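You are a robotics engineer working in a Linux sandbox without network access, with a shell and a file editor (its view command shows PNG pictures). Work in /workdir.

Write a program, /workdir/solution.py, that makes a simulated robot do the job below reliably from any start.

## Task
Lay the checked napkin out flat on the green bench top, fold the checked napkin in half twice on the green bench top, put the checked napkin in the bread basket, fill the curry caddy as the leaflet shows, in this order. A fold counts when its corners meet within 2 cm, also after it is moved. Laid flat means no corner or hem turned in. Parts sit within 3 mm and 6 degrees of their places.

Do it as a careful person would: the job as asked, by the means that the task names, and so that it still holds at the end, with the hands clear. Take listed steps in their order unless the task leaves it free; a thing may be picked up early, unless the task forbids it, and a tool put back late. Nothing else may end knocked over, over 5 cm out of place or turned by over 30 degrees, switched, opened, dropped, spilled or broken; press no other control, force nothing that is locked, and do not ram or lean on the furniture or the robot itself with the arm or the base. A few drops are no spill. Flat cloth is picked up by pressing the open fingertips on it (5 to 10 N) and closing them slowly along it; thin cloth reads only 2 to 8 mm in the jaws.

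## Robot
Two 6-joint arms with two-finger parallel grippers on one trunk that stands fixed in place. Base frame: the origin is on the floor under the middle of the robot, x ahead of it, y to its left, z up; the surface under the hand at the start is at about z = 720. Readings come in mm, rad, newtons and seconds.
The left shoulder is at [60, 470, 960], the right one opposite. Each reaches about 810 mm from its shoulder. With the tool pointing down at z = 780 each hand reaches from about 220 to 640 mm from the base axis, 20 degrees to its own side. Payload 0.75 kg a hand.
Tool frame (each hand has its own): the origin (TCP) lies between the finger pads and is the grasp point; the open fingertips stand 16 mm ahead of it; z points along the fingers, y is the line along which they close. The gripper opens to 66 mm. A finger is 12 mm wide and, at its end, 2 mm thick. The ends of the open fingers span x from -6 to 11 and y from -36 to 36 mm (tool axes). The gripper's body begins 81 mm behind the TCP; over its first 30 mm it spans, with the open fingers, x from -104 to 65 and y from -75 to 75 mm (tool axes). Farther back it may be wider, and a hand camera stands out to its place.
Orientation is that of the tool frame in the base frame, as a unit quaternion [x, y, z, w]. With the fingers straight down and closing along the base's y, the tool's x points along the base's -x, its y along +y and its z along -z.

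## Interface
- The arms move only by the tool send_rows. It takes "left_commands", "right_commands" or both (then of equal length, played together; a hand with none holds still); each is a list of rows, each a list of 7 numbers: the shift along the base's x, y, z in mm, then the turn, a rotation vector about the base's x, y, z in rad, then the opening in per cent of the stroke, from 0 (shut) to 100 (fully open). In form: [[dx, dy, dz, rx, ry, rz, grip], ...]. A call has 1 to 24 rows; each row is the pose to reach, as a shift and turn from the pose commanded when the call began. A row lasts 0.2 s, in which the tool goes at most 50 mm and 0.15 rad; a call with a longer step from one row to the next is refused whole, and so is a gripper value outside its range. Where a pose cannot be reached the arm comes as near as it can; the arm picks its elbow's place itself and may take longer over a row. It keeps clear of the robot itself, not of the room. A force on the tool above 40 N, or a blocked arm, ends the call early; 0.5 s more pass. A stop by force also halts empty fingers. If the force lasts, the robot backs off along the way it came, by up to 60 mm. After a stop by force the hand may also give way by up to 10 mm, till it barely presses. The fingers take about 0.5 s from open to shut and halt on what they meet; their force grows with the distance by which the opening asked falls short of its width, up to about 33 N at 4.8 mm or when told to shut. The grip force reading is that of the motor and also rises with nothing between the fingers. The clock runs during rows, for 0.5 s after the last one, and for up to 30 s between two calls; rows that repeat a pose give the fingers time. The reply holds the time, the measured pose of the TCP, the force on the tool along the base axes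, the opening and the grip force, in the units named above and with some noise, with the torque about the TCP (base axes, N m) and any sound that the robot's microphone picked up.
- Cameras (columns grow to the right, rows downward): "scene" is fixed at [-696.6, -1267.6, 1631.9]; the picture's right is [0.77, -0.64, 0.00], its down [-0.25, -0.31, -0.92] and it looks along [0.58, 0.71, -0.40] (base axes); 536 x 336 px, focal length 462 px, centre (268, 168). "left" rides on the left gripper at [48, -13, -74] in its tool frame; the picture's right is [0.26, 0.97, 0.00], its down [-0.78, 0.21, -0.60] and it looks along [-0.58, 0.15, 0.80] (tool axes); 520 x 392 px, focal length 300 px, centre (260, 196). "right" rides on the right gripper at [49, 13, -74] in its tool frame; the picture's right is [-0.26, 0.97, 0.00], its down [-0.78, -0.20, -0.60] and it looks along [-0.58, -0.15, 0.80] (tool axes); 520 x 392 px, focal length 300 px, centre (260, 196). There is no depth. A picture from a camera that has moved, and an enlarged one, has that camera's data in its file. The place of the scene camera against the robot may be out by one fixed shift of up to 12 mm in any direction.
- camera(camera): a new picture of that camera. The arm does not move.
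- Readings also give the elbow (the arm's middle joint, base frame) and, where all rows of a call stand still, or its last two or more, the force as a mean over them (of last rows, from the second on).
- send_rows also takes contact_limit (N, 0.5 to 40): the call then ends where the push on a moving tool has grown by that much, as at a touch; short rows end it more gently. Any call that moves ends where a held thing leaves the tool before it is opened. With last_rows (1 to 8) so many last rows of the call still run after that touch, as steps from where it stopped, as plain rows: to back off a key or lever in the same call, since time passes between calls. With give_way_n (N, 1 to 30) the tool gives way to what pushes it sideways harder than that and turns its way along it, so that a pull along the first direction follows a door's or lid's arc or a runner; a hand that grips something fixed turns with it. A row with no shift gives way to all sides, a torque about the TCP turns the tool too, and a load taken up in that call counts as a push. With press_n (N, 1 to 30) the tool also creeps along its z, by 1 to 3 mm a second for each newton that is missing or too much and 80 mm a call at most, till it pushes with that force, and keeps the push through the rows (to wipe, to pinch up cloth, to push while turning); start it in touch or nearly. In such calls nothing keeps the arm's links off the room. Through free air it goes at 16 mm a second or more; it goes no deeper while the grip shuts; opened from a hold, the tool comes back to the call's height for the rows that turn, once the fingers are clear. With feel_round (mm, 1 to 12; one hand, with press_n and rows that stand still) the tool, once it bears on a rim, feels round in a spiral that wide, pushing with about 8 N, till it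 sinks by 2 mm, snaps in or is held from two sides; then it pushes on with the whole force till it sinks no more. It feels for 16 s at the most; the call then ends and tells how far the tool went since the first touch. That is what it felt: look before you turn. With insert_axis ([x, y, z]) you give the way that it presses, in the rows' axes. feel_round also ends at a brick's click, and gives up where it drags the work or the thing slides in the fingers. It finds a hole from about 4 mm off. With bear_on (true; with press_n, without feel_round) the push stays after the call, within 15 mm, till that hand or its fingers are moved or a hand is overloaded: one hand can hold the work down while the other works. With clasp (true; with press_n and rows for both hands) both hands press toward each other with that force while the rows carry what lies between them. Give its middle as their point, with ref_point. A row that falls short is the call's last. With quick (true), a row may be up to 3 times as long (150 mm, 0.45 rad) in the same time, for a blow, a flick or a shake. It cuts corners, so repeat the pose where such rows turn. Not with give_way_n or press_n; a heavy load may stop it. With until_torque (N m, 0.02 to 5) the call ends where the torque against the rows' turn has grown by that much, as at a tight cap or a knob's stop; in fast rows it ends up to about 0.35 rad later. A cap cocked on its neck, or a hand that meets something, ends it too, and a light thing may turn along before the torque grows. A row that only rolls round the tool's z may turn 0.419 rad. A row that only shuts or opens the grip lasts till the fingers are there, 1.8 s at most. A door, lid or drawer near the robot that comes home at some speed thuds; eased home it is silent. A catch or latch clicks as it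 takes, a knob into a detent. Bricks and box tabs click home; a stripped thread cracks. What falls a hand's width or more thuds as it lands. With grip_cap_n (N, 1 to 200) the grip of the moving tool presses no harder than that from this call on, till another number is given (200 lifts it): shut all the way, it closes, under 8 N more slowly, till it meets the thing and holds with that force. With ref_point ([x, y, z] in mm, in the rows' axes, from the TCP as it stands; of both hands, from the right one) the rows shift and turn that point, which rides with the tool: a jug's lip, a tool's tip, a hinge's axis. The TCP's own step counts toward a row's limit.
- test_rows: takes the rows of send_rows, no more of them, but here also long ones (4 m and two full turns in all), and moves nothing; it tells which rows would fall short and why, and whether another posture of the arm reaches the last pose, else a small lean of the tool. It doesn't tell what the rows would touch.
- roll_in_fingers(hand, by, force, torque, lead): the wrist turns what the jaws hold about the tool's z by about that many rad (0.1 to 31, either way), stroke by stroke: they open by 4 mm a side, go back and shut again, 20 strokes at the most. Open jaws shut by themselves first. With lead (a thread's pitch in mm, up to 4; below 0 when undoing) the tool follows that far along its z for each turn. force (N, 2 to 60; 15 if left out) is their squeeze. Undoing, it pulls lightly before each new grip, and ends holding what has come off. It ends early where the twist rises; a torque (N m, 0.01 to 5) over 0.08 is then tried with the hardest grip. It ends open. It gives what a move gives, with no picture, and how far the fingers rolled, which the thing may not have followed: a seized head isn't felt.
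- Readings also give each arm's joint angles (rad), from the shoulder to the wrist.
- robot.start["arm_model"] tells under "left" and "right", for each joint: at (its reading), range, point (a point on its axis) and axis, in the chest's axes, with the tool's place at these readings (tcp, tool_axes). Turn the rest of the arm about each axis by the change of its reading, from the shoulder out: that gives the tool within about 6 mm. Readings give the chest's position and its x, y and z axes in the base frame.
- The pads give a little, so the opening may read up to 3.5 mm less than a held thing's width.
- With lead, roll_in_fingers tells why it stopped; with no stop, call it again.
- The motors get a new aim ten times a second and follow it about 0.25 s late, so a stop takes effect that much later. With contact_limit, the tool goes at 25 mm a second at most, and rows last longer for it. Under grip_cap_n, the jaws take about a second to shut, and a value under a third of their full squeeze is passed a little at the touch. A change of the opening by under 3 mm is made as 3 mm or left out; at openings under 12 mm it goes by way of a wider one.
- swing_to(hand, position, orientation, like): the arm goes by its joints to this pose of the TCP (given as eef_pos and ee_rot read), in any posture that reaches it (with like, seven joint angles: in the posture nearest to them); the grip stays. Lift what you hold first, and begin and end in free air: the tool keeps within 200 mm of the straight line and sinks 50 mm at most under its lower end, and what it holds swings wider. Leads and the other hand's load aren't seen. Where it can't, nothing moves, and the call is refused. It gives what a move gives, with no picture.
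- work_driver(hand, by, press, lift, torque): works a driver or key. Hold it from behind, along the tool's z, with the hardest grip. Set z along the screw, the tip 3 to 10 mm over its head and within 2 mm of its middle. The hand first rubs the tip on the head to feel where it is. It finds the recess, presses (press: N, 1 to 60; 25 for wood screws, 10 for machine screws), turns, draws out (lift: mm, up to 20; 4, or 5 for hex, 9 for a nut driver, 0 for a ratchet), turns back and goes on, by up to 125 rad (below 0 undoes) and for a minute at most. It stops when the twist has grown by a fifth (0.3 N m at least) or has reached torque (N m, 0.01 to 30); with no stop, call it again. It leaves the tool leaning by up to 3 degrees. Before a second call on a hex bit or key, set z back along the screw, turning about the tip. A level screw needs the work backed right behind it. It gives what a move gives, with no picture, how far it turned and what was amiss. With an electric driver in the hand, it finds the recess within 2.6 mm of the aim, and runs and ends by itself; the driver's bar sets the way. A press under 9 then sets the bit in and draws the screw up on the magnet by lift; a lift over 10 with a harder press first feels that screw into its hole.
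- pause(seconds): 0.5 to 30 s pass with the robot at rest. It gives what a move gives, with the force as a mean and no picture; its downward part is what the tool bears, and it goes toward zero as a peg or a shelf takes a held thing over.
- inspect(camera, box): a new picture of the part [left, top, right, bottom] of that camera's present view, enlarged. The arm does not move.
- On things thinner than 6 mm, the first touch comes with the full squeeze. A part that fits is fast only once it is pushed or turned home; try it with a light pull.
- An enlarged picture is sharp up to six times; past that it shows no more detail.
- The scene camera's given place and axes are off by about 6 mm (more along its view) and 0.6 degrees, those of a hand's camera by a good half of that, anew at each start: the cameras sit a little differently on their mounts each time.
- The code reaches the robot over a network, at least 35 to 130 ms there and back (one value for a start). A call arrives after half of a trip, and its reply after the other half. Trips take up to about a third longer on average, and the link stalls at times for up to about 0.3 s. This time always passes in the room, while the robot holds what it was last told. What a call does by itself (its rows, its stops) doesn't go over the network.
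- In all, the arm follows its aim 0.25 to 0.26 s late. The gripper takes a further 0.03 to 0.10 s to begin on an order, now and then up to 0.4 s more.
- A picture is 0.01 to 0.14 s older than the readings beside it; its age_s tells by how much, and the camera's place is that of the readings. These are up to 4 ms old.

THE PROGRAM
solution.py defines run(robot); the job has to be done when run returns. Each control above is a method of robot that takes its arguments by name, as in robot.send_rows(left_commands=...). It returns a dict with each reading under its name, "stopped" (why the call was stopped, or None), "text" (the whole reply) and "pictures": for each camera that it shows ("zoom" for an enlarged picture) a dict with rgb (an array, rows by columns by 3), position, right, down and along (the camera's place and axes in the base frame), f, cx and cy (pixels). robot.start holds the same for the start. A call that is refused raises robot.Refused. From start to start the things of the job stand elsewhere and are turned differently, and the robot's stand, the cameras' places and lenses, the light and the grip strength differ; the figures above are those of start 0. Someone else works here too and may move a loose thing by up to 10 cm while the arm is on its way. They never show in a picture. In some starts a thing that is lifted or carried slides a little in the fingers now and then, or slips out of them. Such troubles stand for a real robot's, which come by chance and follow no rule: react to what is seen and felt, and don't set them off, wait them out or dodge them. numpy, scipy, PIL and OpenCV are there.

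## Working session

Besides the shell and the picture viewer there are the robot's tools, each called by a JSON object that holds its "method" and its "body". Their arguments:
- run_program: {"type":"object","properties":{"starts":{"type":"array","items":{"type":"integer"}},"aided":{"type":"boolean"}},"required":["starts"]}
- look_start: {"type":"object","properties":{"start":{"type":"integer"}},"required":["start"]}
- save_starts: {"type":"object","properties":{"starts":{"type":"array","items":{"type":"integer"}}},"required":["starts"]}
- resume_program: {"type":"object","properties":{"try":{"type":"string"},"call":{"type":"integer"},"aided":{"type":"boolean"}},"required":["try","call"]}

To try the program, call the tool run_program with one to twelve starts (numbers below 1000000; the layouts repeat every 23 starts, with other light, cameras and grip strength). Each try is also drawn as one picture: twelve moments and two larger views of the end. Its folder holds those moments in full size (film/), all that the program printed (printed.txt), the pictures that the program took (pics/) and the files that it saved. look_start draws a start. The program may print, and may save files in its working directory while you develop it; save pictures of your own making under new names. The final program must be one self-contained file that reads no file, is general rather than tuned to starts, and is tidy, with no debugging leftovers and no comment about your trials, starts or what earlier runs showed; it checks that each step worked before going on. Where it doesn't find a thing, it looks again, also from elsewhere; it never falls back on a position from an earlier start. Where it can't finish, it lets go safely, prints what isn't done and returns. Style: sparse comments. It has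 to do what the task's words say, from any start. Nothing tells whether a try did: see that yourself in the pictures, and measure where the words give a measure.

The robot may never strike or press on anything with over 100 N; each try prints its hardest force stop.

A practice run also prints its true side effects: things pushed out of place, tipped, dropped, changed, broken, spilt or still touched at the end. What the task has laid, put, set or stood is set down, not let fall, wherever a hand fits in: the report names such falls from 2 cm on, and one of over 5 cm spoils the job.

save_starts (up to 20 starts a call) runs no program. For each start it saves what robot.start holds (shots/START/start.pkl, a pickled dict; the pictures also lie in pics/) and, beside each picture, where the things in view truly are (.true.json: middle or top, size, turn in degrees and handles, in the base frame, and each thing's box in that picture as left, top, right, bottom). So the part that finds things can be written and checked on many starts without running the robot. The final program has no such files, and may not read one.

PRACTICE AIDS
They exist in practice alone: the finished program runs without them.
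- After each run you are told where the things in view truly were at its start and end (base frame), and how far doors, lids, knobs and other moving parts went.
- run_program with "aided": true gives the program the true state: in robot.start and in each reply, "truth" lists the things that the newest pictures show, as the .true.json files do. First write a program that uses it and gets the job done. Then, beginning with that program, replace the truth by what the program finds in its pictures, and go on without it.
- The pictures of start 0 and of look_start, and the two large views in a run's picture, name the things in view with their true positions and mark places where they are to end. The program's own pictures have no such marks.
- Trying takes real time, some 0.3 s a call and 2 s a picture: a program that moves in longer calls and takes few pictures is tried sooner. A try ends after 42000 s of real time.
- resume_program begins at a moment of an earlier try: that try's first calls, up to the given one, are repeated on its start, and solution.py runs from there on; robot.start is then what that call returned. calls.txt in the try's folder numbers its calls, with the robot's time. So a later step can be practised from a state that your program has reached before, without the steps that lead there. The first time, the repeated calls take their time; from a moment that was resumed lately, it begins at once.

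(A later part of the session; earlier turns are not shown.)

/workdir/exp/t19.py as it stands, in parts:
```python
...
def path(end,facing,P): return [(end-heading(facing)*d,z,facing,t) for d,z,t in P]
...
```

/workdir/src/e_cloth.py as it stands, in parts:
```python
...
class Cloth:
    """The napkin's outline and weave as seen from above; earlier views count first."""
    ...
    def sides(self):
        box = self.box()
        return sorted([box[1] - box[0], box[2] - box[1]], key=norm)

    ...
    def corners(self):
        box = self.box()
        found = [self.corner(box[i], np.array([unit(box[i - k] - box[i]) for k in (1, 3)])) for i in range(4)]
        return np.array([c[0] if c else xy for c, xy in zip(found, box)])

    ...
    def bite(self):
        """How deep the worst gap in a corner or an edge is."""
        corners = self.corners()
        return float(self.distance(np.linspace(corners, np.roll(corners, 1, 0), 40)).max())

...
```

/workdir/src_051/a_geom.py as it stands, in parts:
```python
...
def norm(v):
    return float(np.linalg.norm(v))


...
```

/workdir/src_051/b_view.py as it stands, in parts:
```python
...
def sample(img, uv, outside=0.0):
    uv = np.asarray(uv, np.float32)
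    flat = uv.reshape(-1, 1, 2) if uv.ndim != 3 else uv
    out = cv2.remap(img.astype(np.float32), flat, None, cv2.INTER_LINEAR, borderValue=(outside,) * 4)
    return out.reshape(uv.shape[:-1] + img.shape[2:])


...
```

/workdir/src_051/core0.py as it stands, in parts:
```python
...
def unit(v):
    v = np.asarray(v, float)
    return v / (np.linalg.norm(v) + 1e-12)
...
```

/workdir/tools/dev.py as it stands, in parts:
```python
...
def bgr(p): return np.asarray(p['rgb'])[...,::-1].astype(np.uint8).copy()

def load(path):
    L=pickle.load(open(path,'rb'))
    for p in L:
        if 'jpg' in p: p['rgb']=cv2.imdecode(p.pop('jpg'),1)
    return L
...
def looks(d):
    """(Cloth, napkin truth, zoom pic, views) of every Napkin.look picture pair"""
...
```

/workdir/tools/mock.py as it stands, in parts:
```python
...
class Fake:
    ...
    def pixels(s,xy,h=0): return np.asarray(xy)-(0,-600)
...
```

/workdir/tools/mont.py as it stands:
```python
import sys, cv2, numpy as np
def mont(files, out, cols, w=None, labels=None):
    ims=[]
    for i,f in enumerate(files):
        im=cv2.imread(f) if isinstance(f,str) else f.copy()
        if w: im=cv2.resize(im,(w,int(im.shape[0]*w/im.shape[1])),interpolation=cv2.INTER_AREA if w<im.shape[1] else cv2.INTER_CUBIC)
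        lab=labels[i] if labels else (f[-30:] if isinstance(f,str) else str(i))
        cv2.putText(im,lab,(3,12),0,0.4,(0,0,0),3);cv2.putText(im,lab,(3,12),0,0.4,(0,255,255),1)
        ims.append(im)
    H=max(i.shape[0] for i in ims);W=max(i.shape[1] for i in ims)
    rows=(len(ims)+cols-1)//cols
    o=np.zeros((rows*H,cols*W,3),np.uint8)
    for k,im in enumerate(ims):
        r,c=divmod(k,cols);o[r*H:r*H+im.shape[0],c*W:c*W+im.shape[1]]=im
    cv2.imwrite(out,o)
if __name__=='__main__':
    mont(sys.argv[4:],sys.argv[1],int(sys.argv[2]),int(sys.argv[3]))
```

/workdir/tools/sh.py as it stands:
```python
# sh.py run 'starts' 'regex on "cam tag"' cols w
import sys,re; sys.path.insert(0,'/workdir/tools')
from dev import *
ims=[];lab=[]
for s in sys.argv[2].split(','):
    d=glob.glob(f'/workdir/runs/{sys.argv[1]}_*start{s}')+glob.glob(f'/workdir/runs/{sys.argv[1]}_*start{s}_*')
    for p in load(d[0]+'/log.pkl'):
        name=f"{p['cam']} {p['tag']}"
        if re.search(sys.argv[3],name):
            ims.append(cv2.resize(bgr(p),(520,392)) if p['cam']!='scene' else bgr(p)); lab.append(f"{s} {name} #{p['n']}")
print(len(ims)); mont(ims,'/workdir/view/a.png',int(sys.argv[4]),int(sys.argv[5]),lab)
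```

```bash
cd /workdir; python3 tools/sh.py 052 2,3,22,16,19 'pinch$|second_fold.pinch| up' 6 300 >/dev/null; python3 - <<'E'
import sys,re; sys.path.insert(0,'/workdir/tools')
from dev import *
want={2:(313,342),3:(466,),22:(286,352),16:(502,),19:(530,),15:(325,),11:(567,)}
ims=[];lab=[]
for s,ns in want.items():
    P=load(f'runs/052_start{s}/log.pkl')
    for n in ns:
        for p in P:
            if n-1<=p['n']<=n and p['tag']=='up':
                im=bgr(p)[130:330,120:400]; ims.append(cv2.resize(im,(420,300),interpolation=cv2.INTER_CUBIC)); lab.append(f"{s} {p['cam']} #{p['n']}")
print(len(ims)); mont(ims[:16],'view/a.png',4,420,lab[:16])
ims=[];lab=[]
for s in (2,3,11):
    P=load(f'runs/052_start{s}/log.pkl'); Q=[p for p in P if 'is_stowed' in p['tag']]
    for p in [[p for p in P if p['tag']=='toppled' and p['n']<Q[-1]['n']][-1],Q[-1]]:
        ims.append(cv2.resize(bgr(p),(520,392))); lab.append(f"{s} {p['tag']} {p['n']}")
mont(ims[::2]+ims[1::2],'view/b.png',3,520,lab[::2]+lab[1::2])
E
```

```text
18
```

View /workdir/view/a.png

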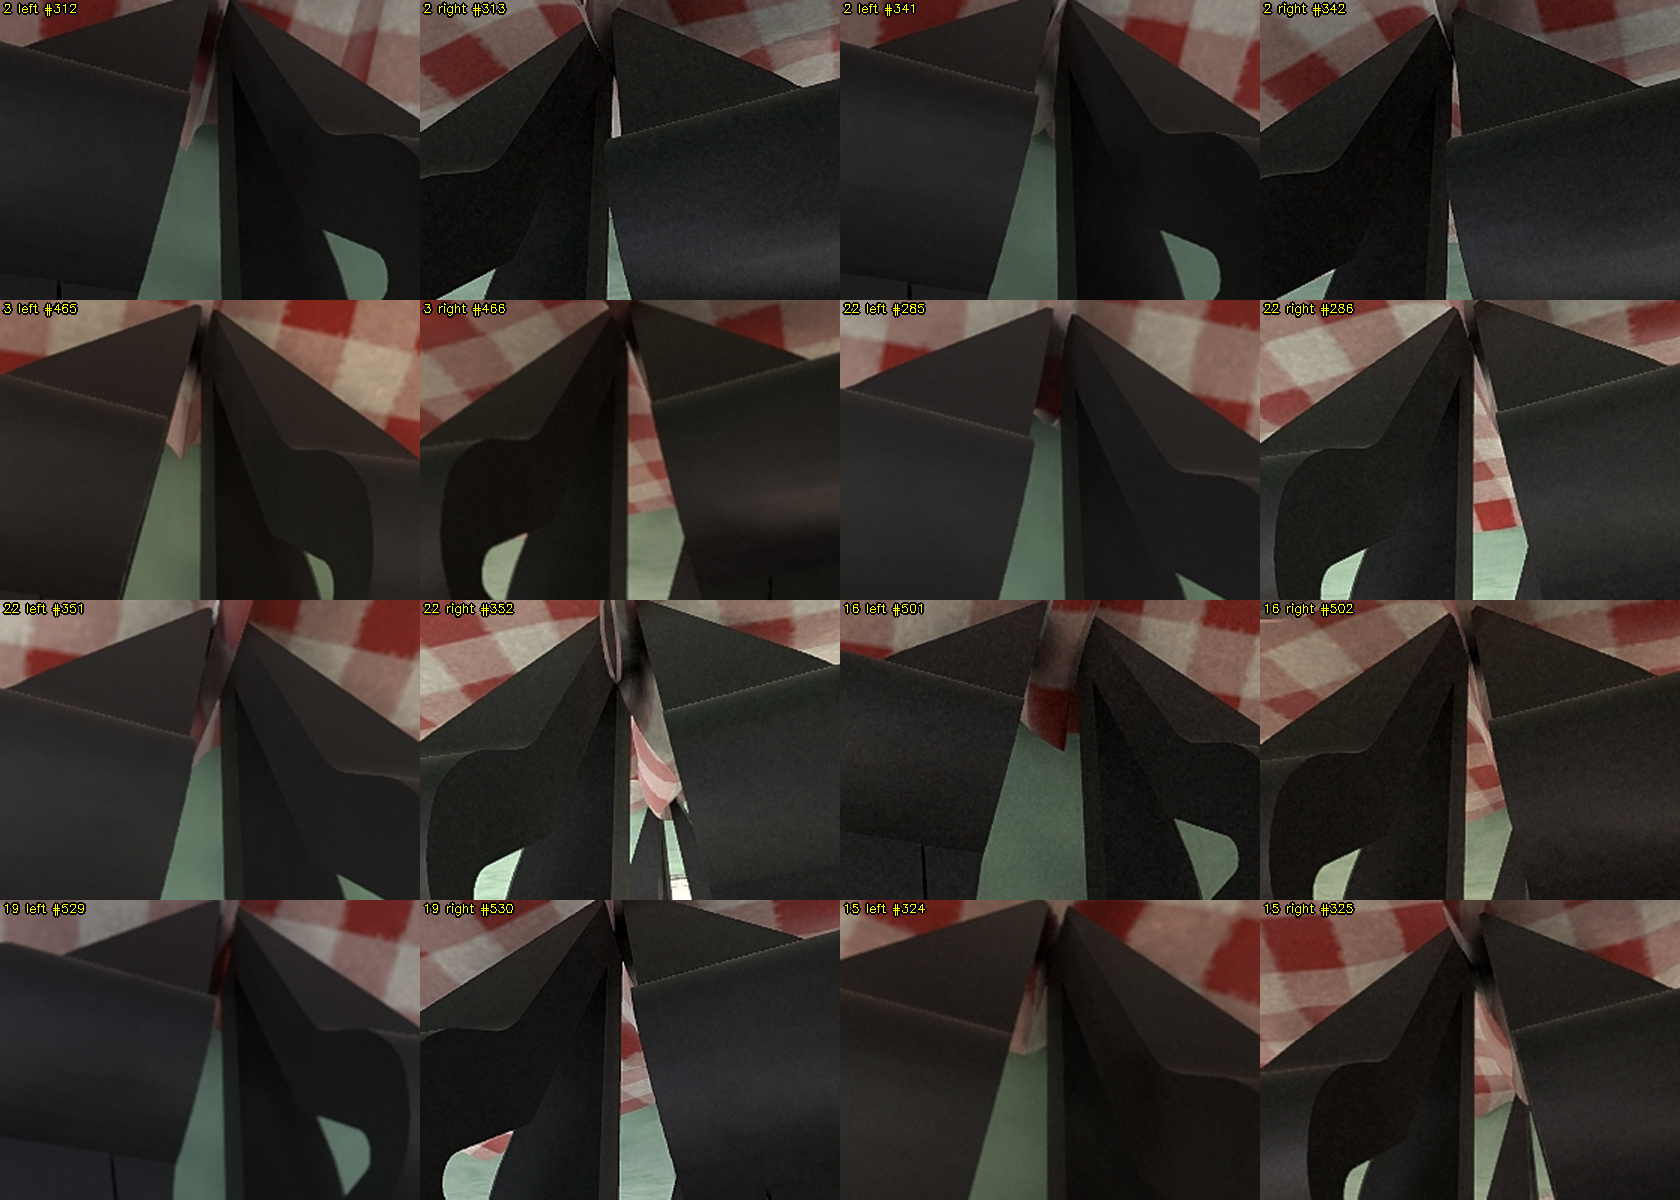

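View /workdir/view/b.png

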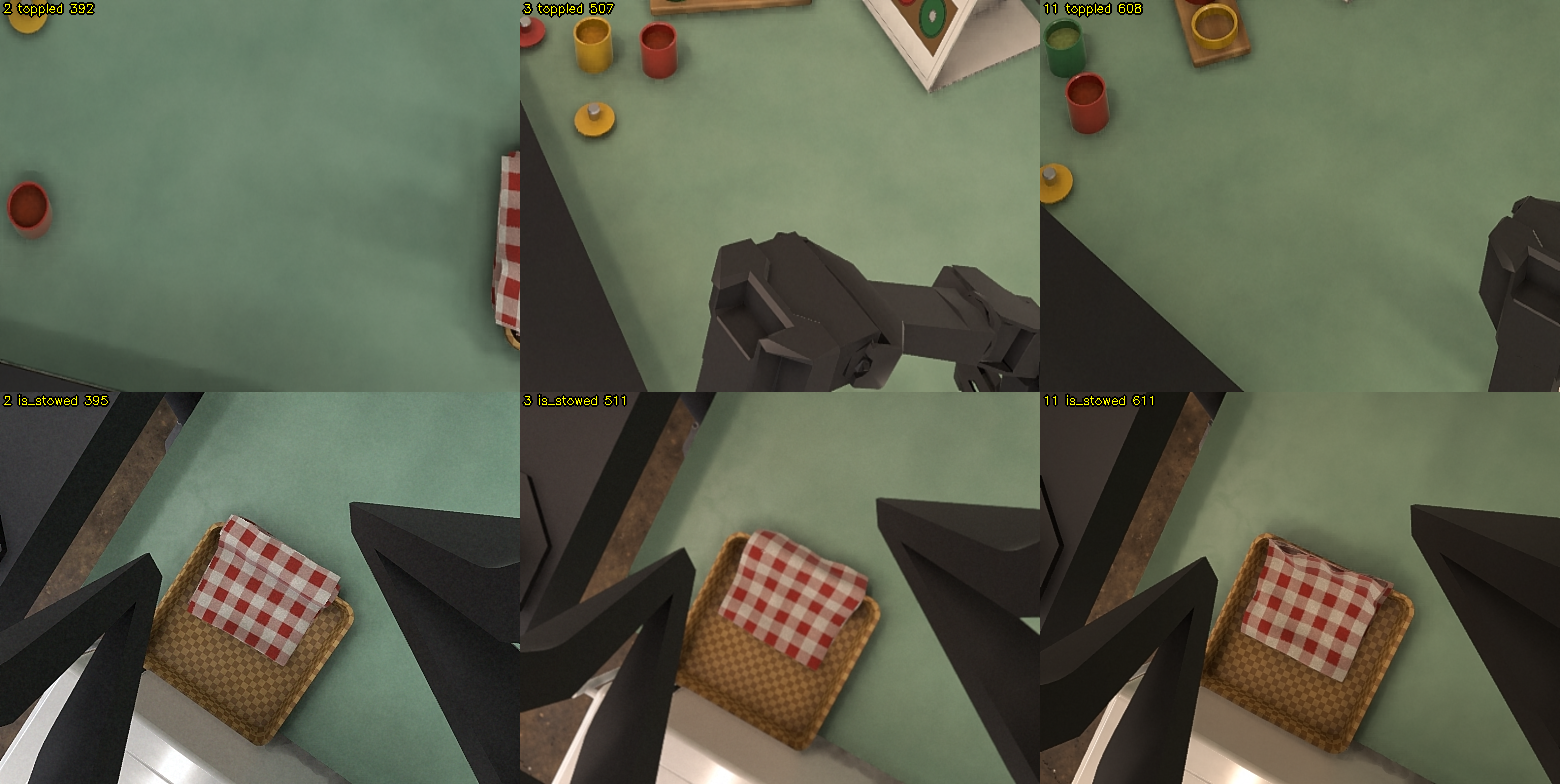

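```bash
cd /workdir; diff <(sed -n '/def stow/,/def next_step/p;/^STOWING/p;/def scoop/,/def fling/p;/def topple/,/def slide/p' src_044/h_napkin.py) <(sed -n '/def stow/,/def next_step/p;/^STOWING/p;/def scoop/,/def fling/p;/def topple/,/def slide/p' src/h_napkin.py); cat src/g_basket.py; for d in runs/044_start*; do grep -E "^ *(stow|is_stowed|find) #|scooped r" $d/log.txt | tail -5 | grep -B4 is_stowed | cut -c1-120; done; for s in 2 3 11; do grep -B3 -A1 -E "^ *stow #.*True" runs/052_start$s/log.txt | grep "!"; done; sed -n 384,394p runs/052_start2/calls.txt | cut -c1-330; ls runs/052_start2 runs/052_start2/film
```

```text
22c22
<     def slide(self, middle, facing):
---
>     def slide(self, middle, facing, stretch=0.0):
44c44
<         return (cloth.found and cloth.is_folded(NAPKIN / 2)
---
>         return (cloth.found and cloth.is_folded(NAPKIN / 2, 22)


# ---------------------------------------------------------------- the basket

BASKET_WALL = 108.0


class Basket:
    """Finds the basket and slides it with the right hand, to make room for the napkin."""

    def __init__(self, rig, bench):
        self.rig, self.bench = rig, bench

    def find(self):
        rig, last = self.rig, self.bench.basket
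        rig.rise(HANDS, 125)
        edges = []
        for shift in ((0, 0), (0, -110), (0, 110), (100, 0), (-100, 0)):
            rig.swing({"right": viewpoint("right", last[:2] + shift, 430)})
            view = rig.look("right")
            edges.append((view, basket_edge(view)))
            pose = fit_basket(edges)
            if pose is not None:
                self.bench.basket = np.r_[pose[:2], last[2] + wrap(pose[2] - last[2], math.pi / 2)]
                return self.bench.basket
        raise Failed("the basket was not found")

    def wall_grip(self, start, goal, cloth):
        """A function from the basket's pose to the hand's, for the handiest place on its wall."""
        def grip(side, along, flip, lean):
            def pose(at, height):
                out = heading(at[2] + side)
                xy = at[:2] + out * BASKET_WALL + perp(out) * along
                return above(xy, height), tool(at[2] + side + flip, lean)
            return pose

        options = []
        for side, along, flip, lean in itertools.product(
                np.arange(4) * math.pi / 2, (0, -45, 45), (math.pi / 2, -math.pi / 2), (0, 0.25, -0.25)):
            pose = grip(side, along, flip, lean)
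            ends = [pose(at, z) for at in (start, goal) for z in (12, 100)]
            turn = max(abs(joints_at("right", *p)[5]) for p in ends)
            if turn < 2.2 and all(can_reach("right", *p) and self.bench.headroom("right", *p) > 10 for p in ends):
                room = min(float(cloth.distance(ends[0][0][:2])), 45)
                options.append((room - 0.15 * abs(along) - 30 * abs(lean) - 3 * turn, len(options), pose))
        if not options:
            raise Failed("the basket is out of reach")
        return max(options)[2]

    def slide(self, goal, cloth):
        rig = self.rig
        for _ in range(4):
            start = self.bench.basket
            pose = self.wall_grip(start, goal, cloth)
            rig.swing({"right": (*pose(start, 100), 50)})
            rig.go("right", pose(start, 48))
            if rig.go("right", pose(start, 25), pose(start, 13), step=12):
                rig.set_grip({"right": 0}, grip_cap_n=15)
                if rig.opening("right") > 2:
                    rig.go("right", *[pose(start + (goal - start) * t, 15) for t in (0.25, 0.5, 0.75, 1, 1)], step=20)
                rig.set_grip({"right": 30})
            miss = goal - self.find()
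            if norm(miss[:2]) < 15 and abs(miss[2]) < 0.14:
                return
        raise Failed("the basket could not be slid to its place")

    def stand(self, cloth, least, most):
        """Stands the basket square, right of the work place, with its middle between these two y."""
        x, y, yaw = self.find()
        goal = vec(np.clip(x, 385, 430), np.clip(y, least, max(least, most)), yaw - wrap(yaw, math.pi / 2))
        if norm(goal[:2] - (x, y)) > 20 or abs(goal[2] - yaw) > 0.16:
            self.slide(goal, cloth)

    def make_room(self, cloth):
        self.stand(cloth, self.bench.right_end + BASKET / 2 + 10, self.bench.work[1] - NAPKIN / 2 - 50 - BASKET / 2)
  find #360-362 t=494 () -> [ 427.3 -308.     0. ]
    scooped r [413.6 -22.9   5.7] F[2.  3.3 0.1] o5.5
 stow #360-375 t=515 (Cloth(0.27)) -> True
  find #375-377 t=517 () -> [ 427.3 -310.6    0. ]
 is_stowed #375-378 t=517 () -> True
  find #263-265 t=358 () -> [ 407.5 -280.3    1.6]
    scooped r [392.9  -5.3   8.2] F[1.9 3.2 1.7] o3.3
 stow #263-278 t=378 (Cloth(0.28)) -> True
  find #278-280 t=380 () -> [ 406.9 -281.8    1.6]
 is_stowed #278-281 t=380 () -> True
  find #410-412 t=575 () -> [ 434.3 -324.1    1.5]
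    scooped r [447.6 -17.5   6.5] F[3.2 2.6 0.5] o5.0
 stow #410-425 t=596 (Cloth(0.28)) -> True
  find #425-428 t=598 () -> [ 434.  -323.7    1.5]
 is_stowed #425-429 t=598 () -> True
384 472.8 s send_rows
385 474.4 s send_rows
386 476.7 s send_rows
387 476.8 s camera
388 482.1 s send_rows
389 483.2 s send_rows
390 484.2 s send_rows
391 485.9 s send_rows
392 486.0 s inspect
393 487.9 s send_rows
394 488.0 s camera
runs/052_start2:
calls.txt
film
film.png
log.pkl
log.txt
pics
printed.txt
solution.py
state.pkl
times.pkl

runs/052_start2/film:
00_0s.png
01_40s.png
02_61s.png
03_105s.png
04_148s.png
05_205s.png
06_255s.png
07_352s.png
08_482s.png
09_632s.png
10_702s.png
11_820s.png
```

```bash
cd /workdir; for f in runs/043*/solution.py runs/044_start21/solution.py; do echo "== $f"; grep -E "^STOWING|^SCOOP|STOWING\]" $f; done; diff <(sed -n '/def stow/,/def is_stowed/p;/def scoop/,/def fling/p;/def topple/,/def slide/p;/def poses/,/def span/p' runs/044_start21/solution.py) <(sed -n '/def stow/,/def is_stowed/p;/def scoop/,/def fling/p;/def topple/,/def slide/p;/def poses/,/def span/p' src/h_napkin.py); for s in 21 1 9; do grep -E "PAIRS (scooped|peeled|relaid|toppled|end)" runs/044_start$s/log.txt | tail -5| cut -c1-150; done; python3 -c "
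import cv2
im=cv2.imread('runs/052_start2/film/08_482s.png'); print(im.shape); cv2.imwrite('view/a.png',im)"
```

```text
== runs/043_start8/solution.py
SCOOP_TILT = -0.72
SCOOPING = ((6, 1.5, 46), (1, 1.5, 40), (-4, 1.5, 33), (-9, 1.5, 26), (-13, 1.5, 20), (-16, 1.5, 14), (-16, 1.5, 14), (-18, 5, 0), (-18, 5, 0))
STOWING = ((-150, 48, -0.55), (-90, 48, -0.55), (20, 42, -0.5), (86, 38, -0.25), (70, 16, -0.2))
        hold.carry((hold.middle + 15 * ahead, 30, turn, -0.6), *[(centre + d * ahead, z, turn, tilt) for d, z, tilt in STOWING], step=16)
== runs/044_start21/solution.py
SCOOP_TILT = -0.72
SCOOPING = ((6, 1.5, 46), (1, 1.5, 40), (-4, 1.5, 33), (-9, 1.5, 26), (-13, 1.5, 20), (-16, 1.5, 14), (-16, 1.5, 14), (-18, 5, 0), (-18, 5, 0))
STOWING = ((-150, 48, -0.55), (-90, 48, -0.55), (20, 42, -0.5), (86, 38, -0.25), (70, 16, -0.2))
        hold.carry((hold.middle + 15 * ahead, 30, turn, -0.6), *[(centre + d * ahead, z, turn, tilt) for d, z, tilt in STOWING], step=16)
47c47
<     def slide(self, middle, facing):
---
>     def slide(self, middle, facing, stretch=0.0):
PAIRS scooped [306 141   3] d[12  6 -2] 14 | [321 124   0] d[ 1 15  1] 15 | D [8, 13, 15, 16, 22, 23]
PAIRS peeled [306 139   1] d[11  6  0] 13 | [321 123   1] d[ 1 15  0] 15 | D [8, 12, 15, 16, 21, 22]
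PAIRS relaid [307 121   3] d[ 14 -12  -2] 19 | [323 123   1] d[-5  5  0] 7 | D [7, 13, 14, 16, 18, 19]
PAIRS toppled [ 326 -226    7] d[ 4  0 -1] 4 | [ 338 -229    5] d[-3  1  0] 3 | D [3, 4, 5, 8, 9, 12]
PAIRS end [ 326 -226    7] d[ 4  0 -1] 4 | [ 338 -229    5] d[-3  1  0] 3 | D [3, 4, 5, 8, 9, 12]
PAIRS scooped [337 131   1] d[ 3 -2  1] 4 | [328 122   6] d[  5 -12  -5] 14 | D [3, 13, 13, 14, 20, 21]
PAIRS peeled [336 127   1] d[ 4 -2  1] 5 | [328 113   1] d[ 5 -8  0] 9 | D [4, 9, 16, 17, 21, 22]
PAIRS relaid [338 109   1] d[ 4 -2  1] 5 | [330  99   5] d[  5 -11  -4] 13 | D [4, 12, 13, 14, 20, 21]
PAIRS toppled [ 345 -253    6] d[ 4 -3 -1] 5 | [ 351 -254    7] d[-2  3  3] 5 | D [3, 4, 5, 6, 6, 7]
PAIRS end [ 345 -253    6] d[ 4 -3 -1] 5 | [ 351 -254    7] d[-2  3  3] 5 | D [3, 4, 5, 6, 6, 7]
PAIRS scooped [352 120   1] d[ 8  1 13] 15 | [383 136   3] d[-11  -1  -2] 11 | D [11, 15, 22, 25, 29, 34]
PAIRS peeled [350 124   1] d[ 7  2 12] 14 | [382 139   2] d[-12   0  -1] 12 | D [12, 14, 21, 25, 30, 35]
PAIRS relaid [352 104   2] d[10 -3 12] 16 | [384 119   4] d[-10  -2  -3] 11 | D [10, 15, 23, 25, 30, 35]
PAIRS toppled [ 334 -266    5] d[12 -1 13] 18 | [ 367 -251    8] d[-7 -2 -3] 8 | D [7, 17, 23, 28, 29, 36]
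PAIRS end [ 334 -266    5] d[12 -1 13] 18 | [ 367 -251    8] d[-7 -2 -3] 8 | D [7, 17, 23, 28, 29, 36]
(400, 640, 3)
```

View /workdir/view/a.png

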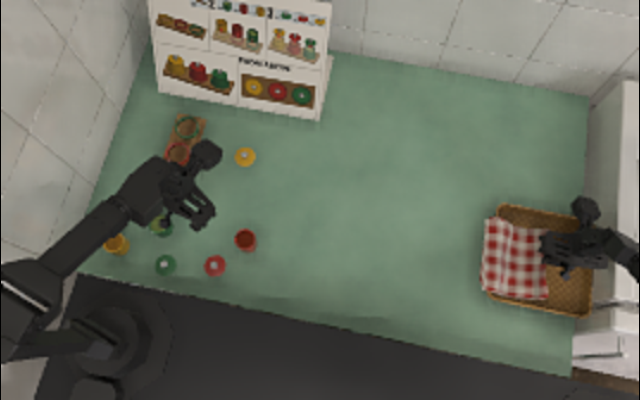

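```bash
cd /workdir
grep -hE "^   ! call" runs/052_*/log.txt | sed -E 's/call [0-9]+ t=[0-9.]+ //; s/[0-9.]+/N/g' | cut -c1-170 | sort | uniq -c | sort -rn | head -14; python3 - <<'E'
import re
for s,pat in ((17,'Cloth(0.80)'),(22,'Cloth(0.68)'),(3,'Cloth(0.70)')):
    L=open(f'runs/052_start{s}/log.txt').read().split('\n'); i=[k for k,l in enumerate(L) if l.startswith(' look') and pat in l][-1 if s==3 else 0]
    print('==',s); print('\n'.join(l[:200] for l in L[i-7:i+1] if not l.startswith(('     M','NAP'))))
E
cat > tools/q.py <<'E'
import sys; sys.path.insert(0,'/workdir/tools')
from dev import *
ims=[];lab=[]
for run,ss in (('052',(2,3,10,11,14,15,19)),('044',(21,1,9))):
  for s in ss:
    k=0
    for c,T,q,v in looks(f'runs/{run}_start{s}'):
        if not c.found or not 0.255<c.area<0.29 or c.bite()>26 or q['n']<150: continue
        C=np.array(T['own_corners'],float); D=max(norm(a-b) for a in C for b in C)
        if D>60 or k: continue
        k=1; m=C[:,:2].mean(0); B=c.corners(); i=np.linalg.norm(B-m,axis=1).argmin(); a,b=unit(B[i-1]-B[i]),unit(B[i-3]-B[i])
        u,w=np.meshgrid(np.arange(-15,195,.7),np.arange(-15,195,.7)); xy=B[i]+u[...,None]*a+w[...,None]*b
        im=sample(bgr(q),v.pixels(xy,4)).astype(np.uint8)
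        for j,p in enumerate(C): cv2.circle(im,tuple(int((x+15)/.7) for x in np.linalg.solve(np.c_[a,b],p[:2]-B[i])),2,(255,0,0),-1)
        ims.append(im); lab.append('%s D%d %s b%d'%(s,D,np.linalg.norm(c.sides(),axis=1).round().astype(int),c.bite()))
mont(ims,'view/a.png',5,300,lab)
E
grep -A14 "def looks" tools/dev.py; python3 tools/q.py
```

```text
     49    ! unfoldNstretch ["stopped in row N (left hand): the force on the tool changed by as much as was asked; the commanded pose now lies on the row's line, as far along as 
     32    ! unfoldNstretch ["stopped in row N (right hand): the force on the tool changed by as much as was asked; the commanded pose now lies on the row's line, as far along as
      4    ! unfold ['right hand out of reach, approached as far as the arm can: row N (row N: the arm is stretched; short by N mm and N rad)']
      4    ! unfold ['right hand out of reach, approached as far as the arm can: row N (row N: joint N at its end (N is at the shoulder); short by N mm and N rad)']
      3    ! unfoldNpinch ['stopped in row N (right hand): the held thing left the tool; the commanded pose is now the measured one']
      3    ! unfold ['left hand out of reach, approached as far as the arm can: row N (row N: joint N at its end (N is at the shoulder); short by N mm and N rad)']
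      3    ! layNiron ['right hand out of reach, approached as far as the arm can: row N (row N: joint N at its end (N is at the shoulder); short by N mm and N rad)']
      3    ! layNfling ['left hand out of reach, approached as far as the arm can: row N (row N: joint N at its end (N is at the shoulder); short by N mm and N rad)']
      2    ! unfold ['left hand out of reach, approached as far as the arm can: row N (row N: the arm is stretched; short by N mm and N rad)']
      2    ! second_foldNiron ["right hand out of reach, approached as far as the arm can: row N (row N: the arm can't take that pose from this posture; short by N mm and N rad)"
      1    ! unfoldNstretch ['stopped in row N (left hand): the held thing left the tool; the commanded pose is now the measured one']
      1    ! unfoldNstretch ['left hand out of reach, approached as far as the arm can: row N (row N: joint N at its end (N is at the shoulder); short by N mm and N rad)']
      1    ! unfoldNpinch ['stopped in row N (left hand): the held thing left the tool; the commanded pose is now the measured one']
      1    ! second_foldNpinch ['stopped in row N (right hand): the held thing left the tool; the commanded pose is now the measured one']
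def looks(d):
    """(Cloth, napkin truth, zoom pic, views) of every Napkin.look picture pair"""
    arms,b=run_state(d); L=load(d+'/log.pkl'); out=[]
    for p,q in zip(L,L[1:]):
        if p['cam']=='left' and p['tag'].endswith('look') and p['f']<310 and q['f']>310 and q['cam']=='left':
            w=View(arms['left'],p); z=View(arms['left'],q,w.tint); T=[t for t in q['truth'] or [] if 'own_corners' in t]
            out.append((Cloth([z,w],b),T[0] if T else None,q,[z,w]))
    return outTraceback (most recent call last):
  File "<stdin>", line 3, in <module>
IndexError: list index out of range
Traceback (most recent call last):
  File "/workdir/tools/q.py", line 13, in <module>
    im=sample(bgr(q),v.pixels(xy,4)).astype(np.uint8)
                     ^^^^^^^^
AttributeError: 'list' object has no attribute 'pixels'
```

View /workdir/view/a.png

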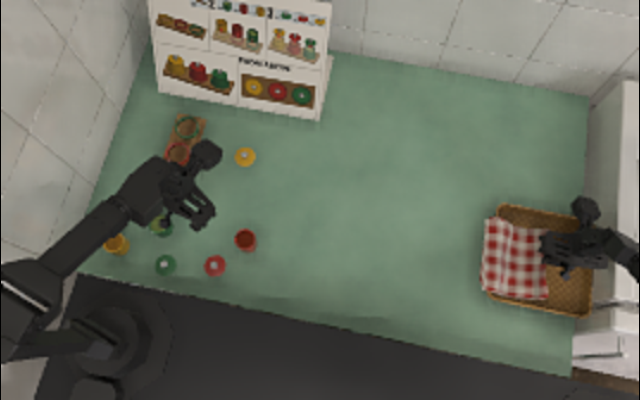

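```bash
cd /workdir; sed -i 's/v.pixels(xy,4)/v[0].pixels(xy,4)/' tools/q.py; python3 tools/q.py; python3 - <<'E'
import re
for s in (17,22,3):
    L=open(f'runs/052_start{s}/log.txt').read().split('\n'); last=None; n=0
    for i,l in enumerate(L):
        if re.match(r' look #',l):
            if last and not any(re.match(r' *(lay|save|first_fold|second_fold|stow|make_room) #|.*True$',x) for x in L[last:i]) and n<1:
                n+=1; print('==',s); print('\n'.join(x[:170] for x in L[last+3:i+1] if not x.startswith(('     M','NAP','    touch'))))
            last=i
E
```

```text
(no output)
```

View /workdir/view/a.png

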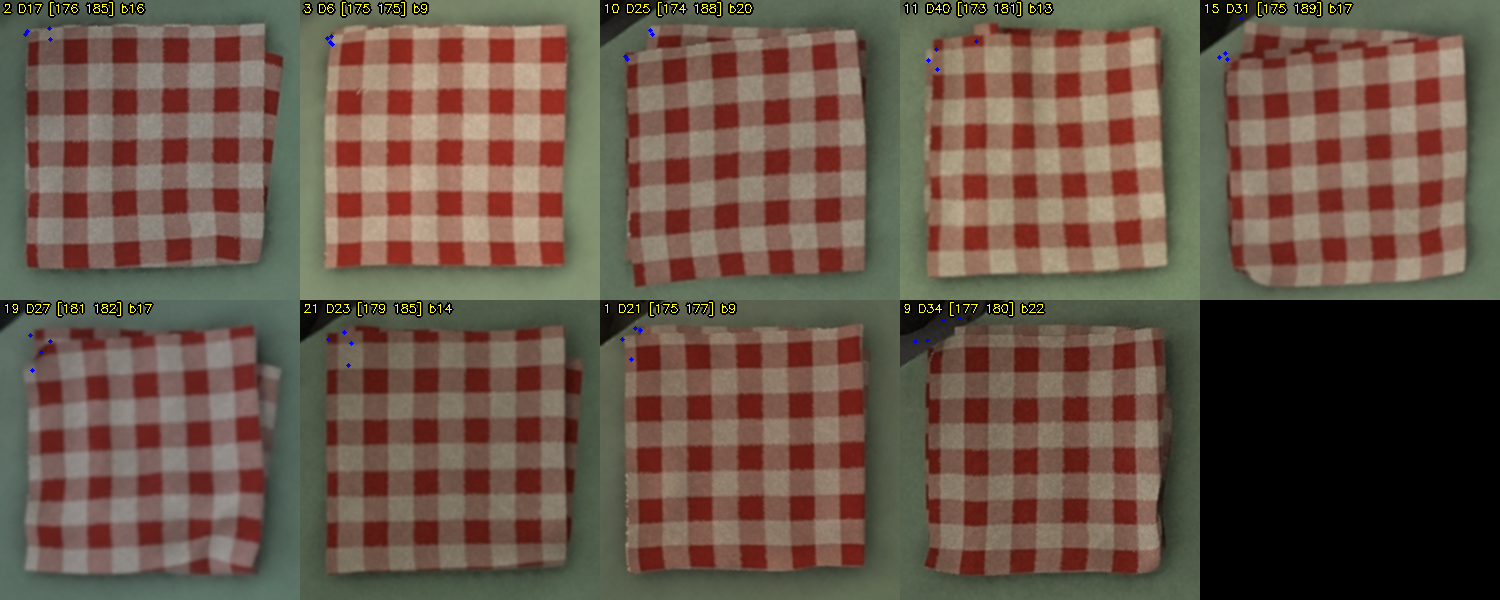

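```bash
cd /workdir; grep -n -B12 -m1 "^ look.*Cloth(0.80)" runs/052_start17/log.txt | cut -c1-220;  grep -n -B12 -m1 "^ look.*Cloth(0.68)" runs/052_start22/log.txt | cut -c1-220; grep -h survey runs/052*/log.txt | cut -c1-60; sed -n 60,121p src/d_bench.py; grep -E "^ *(lay|look|save) #|! call" runs/052_start20/log.txt | cut -c1-150 | sed -n 5,24p
```

```text
survey t=13 9 244.0 [415.  10.] [ 520.5 -201.4    0.6]
survey t=14 9 188.0 [395.   0.] [ 440.4 -284.7    1.8]
survey t=12 9 196.0 [395.  20.] [ 432.6 -242.5    1.4]
survey t=13 9 248.0 [420.  20.] [ 396.7 -288.8    1.5]
survey t=13 9 252.0 [425.  20.] [ 386.1 -217.3    1.6]
survey t=13 9 244.0 [415.  20.] [ 422.2 -216.9    1.1]
survey t=13 9 244.0 [415.  20.] [ 466.3 -311.    -0.1]
survey t=12 9 200.0 [395.  20.] [ 486.1 -249.9    1. ]
survey t=14 9 192.0 [395.  20.] [ 450.2 -228.8    1.3]
survey t=12 9 244.0 [415.  15.] [ 430.9 -268.5    0.5]
survey t=12 9 200.0 [395.  20.] [ 481.1 -323.1    1. ]
survey t=12 9 200.0 [395. -50.] [ 370.7 -236.6    0.4]
        holes = opened(top & ~free & ~known, 7)
        # the leaflet is the large thing at the back
        back = largest(holes, MAP[..., 0] > 700)
        self.to_leaflet = distance_to(filled_hull(back & (MAP[..., 0] > 560)))
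        self.work = self.work_place()
        self.cloth = None

    def note(self, view):
        """Takes over the places of the pots and lids in a picture, and tells which they are."""
        found = {}
        for key, (xy, *_) in find_parts(view).items():
            raised = view.onto(view.pixels(xy, ROUND[key[0]][1]), SEATED[key[0]])
            if key in LOOSE and on_map(self.to_leaflet, xy) > 0:
                found[key] = raised if self.to_caddy(raised) < -8 else xy
        self.parts.update(found)
        return found

    def note_caddy(self, view):
        """Follows the caddy, with what stands in it, to where the picture shows its board."""
        last = self.caddy()
        wood = opened(sample(view.mask("wood"), view.pixels(MAP, 12)) > 0.5, 2) & (self.to_leaflet > 5)
        board = largest(cv2.dilate(wood.astype(np.uint8), disc(5)) > 0, wood & (self.to_caddy(MAP) < 110)) & wood
        if board.sum() < 150:
            return False
        centre, size, turn = cv2.minAreaRect(MAP[board].astype(np.float32))
        if abs(max(size) - 2 * CADDY_HALF[0]) > 20 or abs(min(size) - 2 * CADDY_HALF[1]) > 15:
            return False
        turn = wrap(math.radians(turn + 90 * (size[1] > size[0])) - last[2], math.pi)
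        self.parts.update({k: centre + rz(turn)[:2, :2] @ (xy - last[:2])
                           for k, xy in self.parts.items() if self.to_caddy(xy) < 0})
        return True

    def caddy(self):
        rings = np.array([self.parts["ring", c] for c in COLOURS])
        return np.r_[rings.mean(0), angle(rings[2] - rings[0])]

    def to_caddy(self, xy):
        return box_distance(xy, self.caddy(), CADDY_HALF)

    def to_work(self, xy):
        """How far xy is from where the napkin will lie, open or folded."""
        return np.minimum(box_distance(xy, np.r_[self.work, 0], NAPKIN / 2),
                          box_distance(xy, HALF_PLACE, (NAPKIN / 4, NAPKIN / 2)) + 12)

    def to_parts(self, xy, but=None):
        others = [self.parts[k] for k in LOOSE if k in self.parts and k != but] + [vec(9999, 0)]
        return np.linalg.norm(np.asarray(xy)[..., None, :] - np.array(others), axis=-1).min(-1) - 25

    def headroom(self, h, tip, r):
        """How far the hand and forearm stay from the walls and the leaflet, which slopes back."""
        balls = hand_balls(h, tip, r)
        height = balls[:, 2] - BENCH - balls[:, 3] / 2
        leaflet = on_map(self.to_leaflet, balls[:, :2] - np.outer(np.minimum(0.33 * height, 80), (1, 0)))
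        return float((np.minimum(np.maximum(leaflet, height - 260), on_map(self.to_wall, balls)) - balls[:, 3]).min())

    def work_place(self):
        """Where the open napkin has most room, near the middle between the arms."""
        rim = np.array([p for u in np.linspace(-1, 1, 17) for p in ((u, 1), (1, u))]) * NAPKIN / 2
        places = [vec(x, y) for x in np.arange(395, 460, 5.0) for y in np.arange(-60, 70, 5.0)]
        return max(places, key=lambda c: min(self.to_caddy(c + rim).min(), 40)
                   + min(on_map(self.to_leaflet, c + rim).min(), 18)
                   + 3 * min(c[0] - NAPKIN / 2 - self.front, 4) - 0.1 * abs(c[1] - max(20, self.right_end + 450)) - 0.1 * c[0])
   ! call 109 t=168.7 unfold.stretch ["stopped in row 16 (left hand): the force on the tool changed by as much as was asked; the commanded pose now li
   ! call 117 t=181.4 lay.iron ['stopped in row 5 (right hand): the force on the tool passed its limit at 47 N (the readings are from after the stop);
  lay #110-118 t=183 (_ 1.00) -> None
 look #118-122 t=187 () -> Cloth(0.85)
  lay #143-151 t=224 (_ -1.00) -> None
 look #151-156 t=229 () -> Cloth(0.71)
   ! call 173 t=262.8 unfold.stretch ["stopped in row 7 (left hand): the force on the tool changed by as much as was asked; the commanded pose now lie
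  lay #174-182 t=277 (_ -1.00) -> None
 look #182-187 t=282 () -> Cloth(0.66)
   ! call 204 t=312.1 unfold.stretch ['stopped in row 7 (left hand): the held thing left the tool; the commanded pose is now the measured one']
  lay #207-215 t=330 (_ -1) -> None
 save #205-216 t=330 (_) -> None
 look #216-222 t=335 () -> Cloth(0.32)
  lay #244-252 t=376 (_ -1.00) -> None
 look #252-257 t=382 () -> Cloth(0.38)
   ! call 285 t=426.1 unfold.stretch ["stopped in row 5 (left hand): the force on the tool changed by as much as was asked; the commanded pose now lie
  lay #286-294 t=439 (_ 1.00) -> None
 look #294-302 t=446 () -> Cloth(0.48)
  lay #326-334 t=493 (_ -1.00) -> None
 look #334-338 t=497 () -> Cloth(0.47)
```

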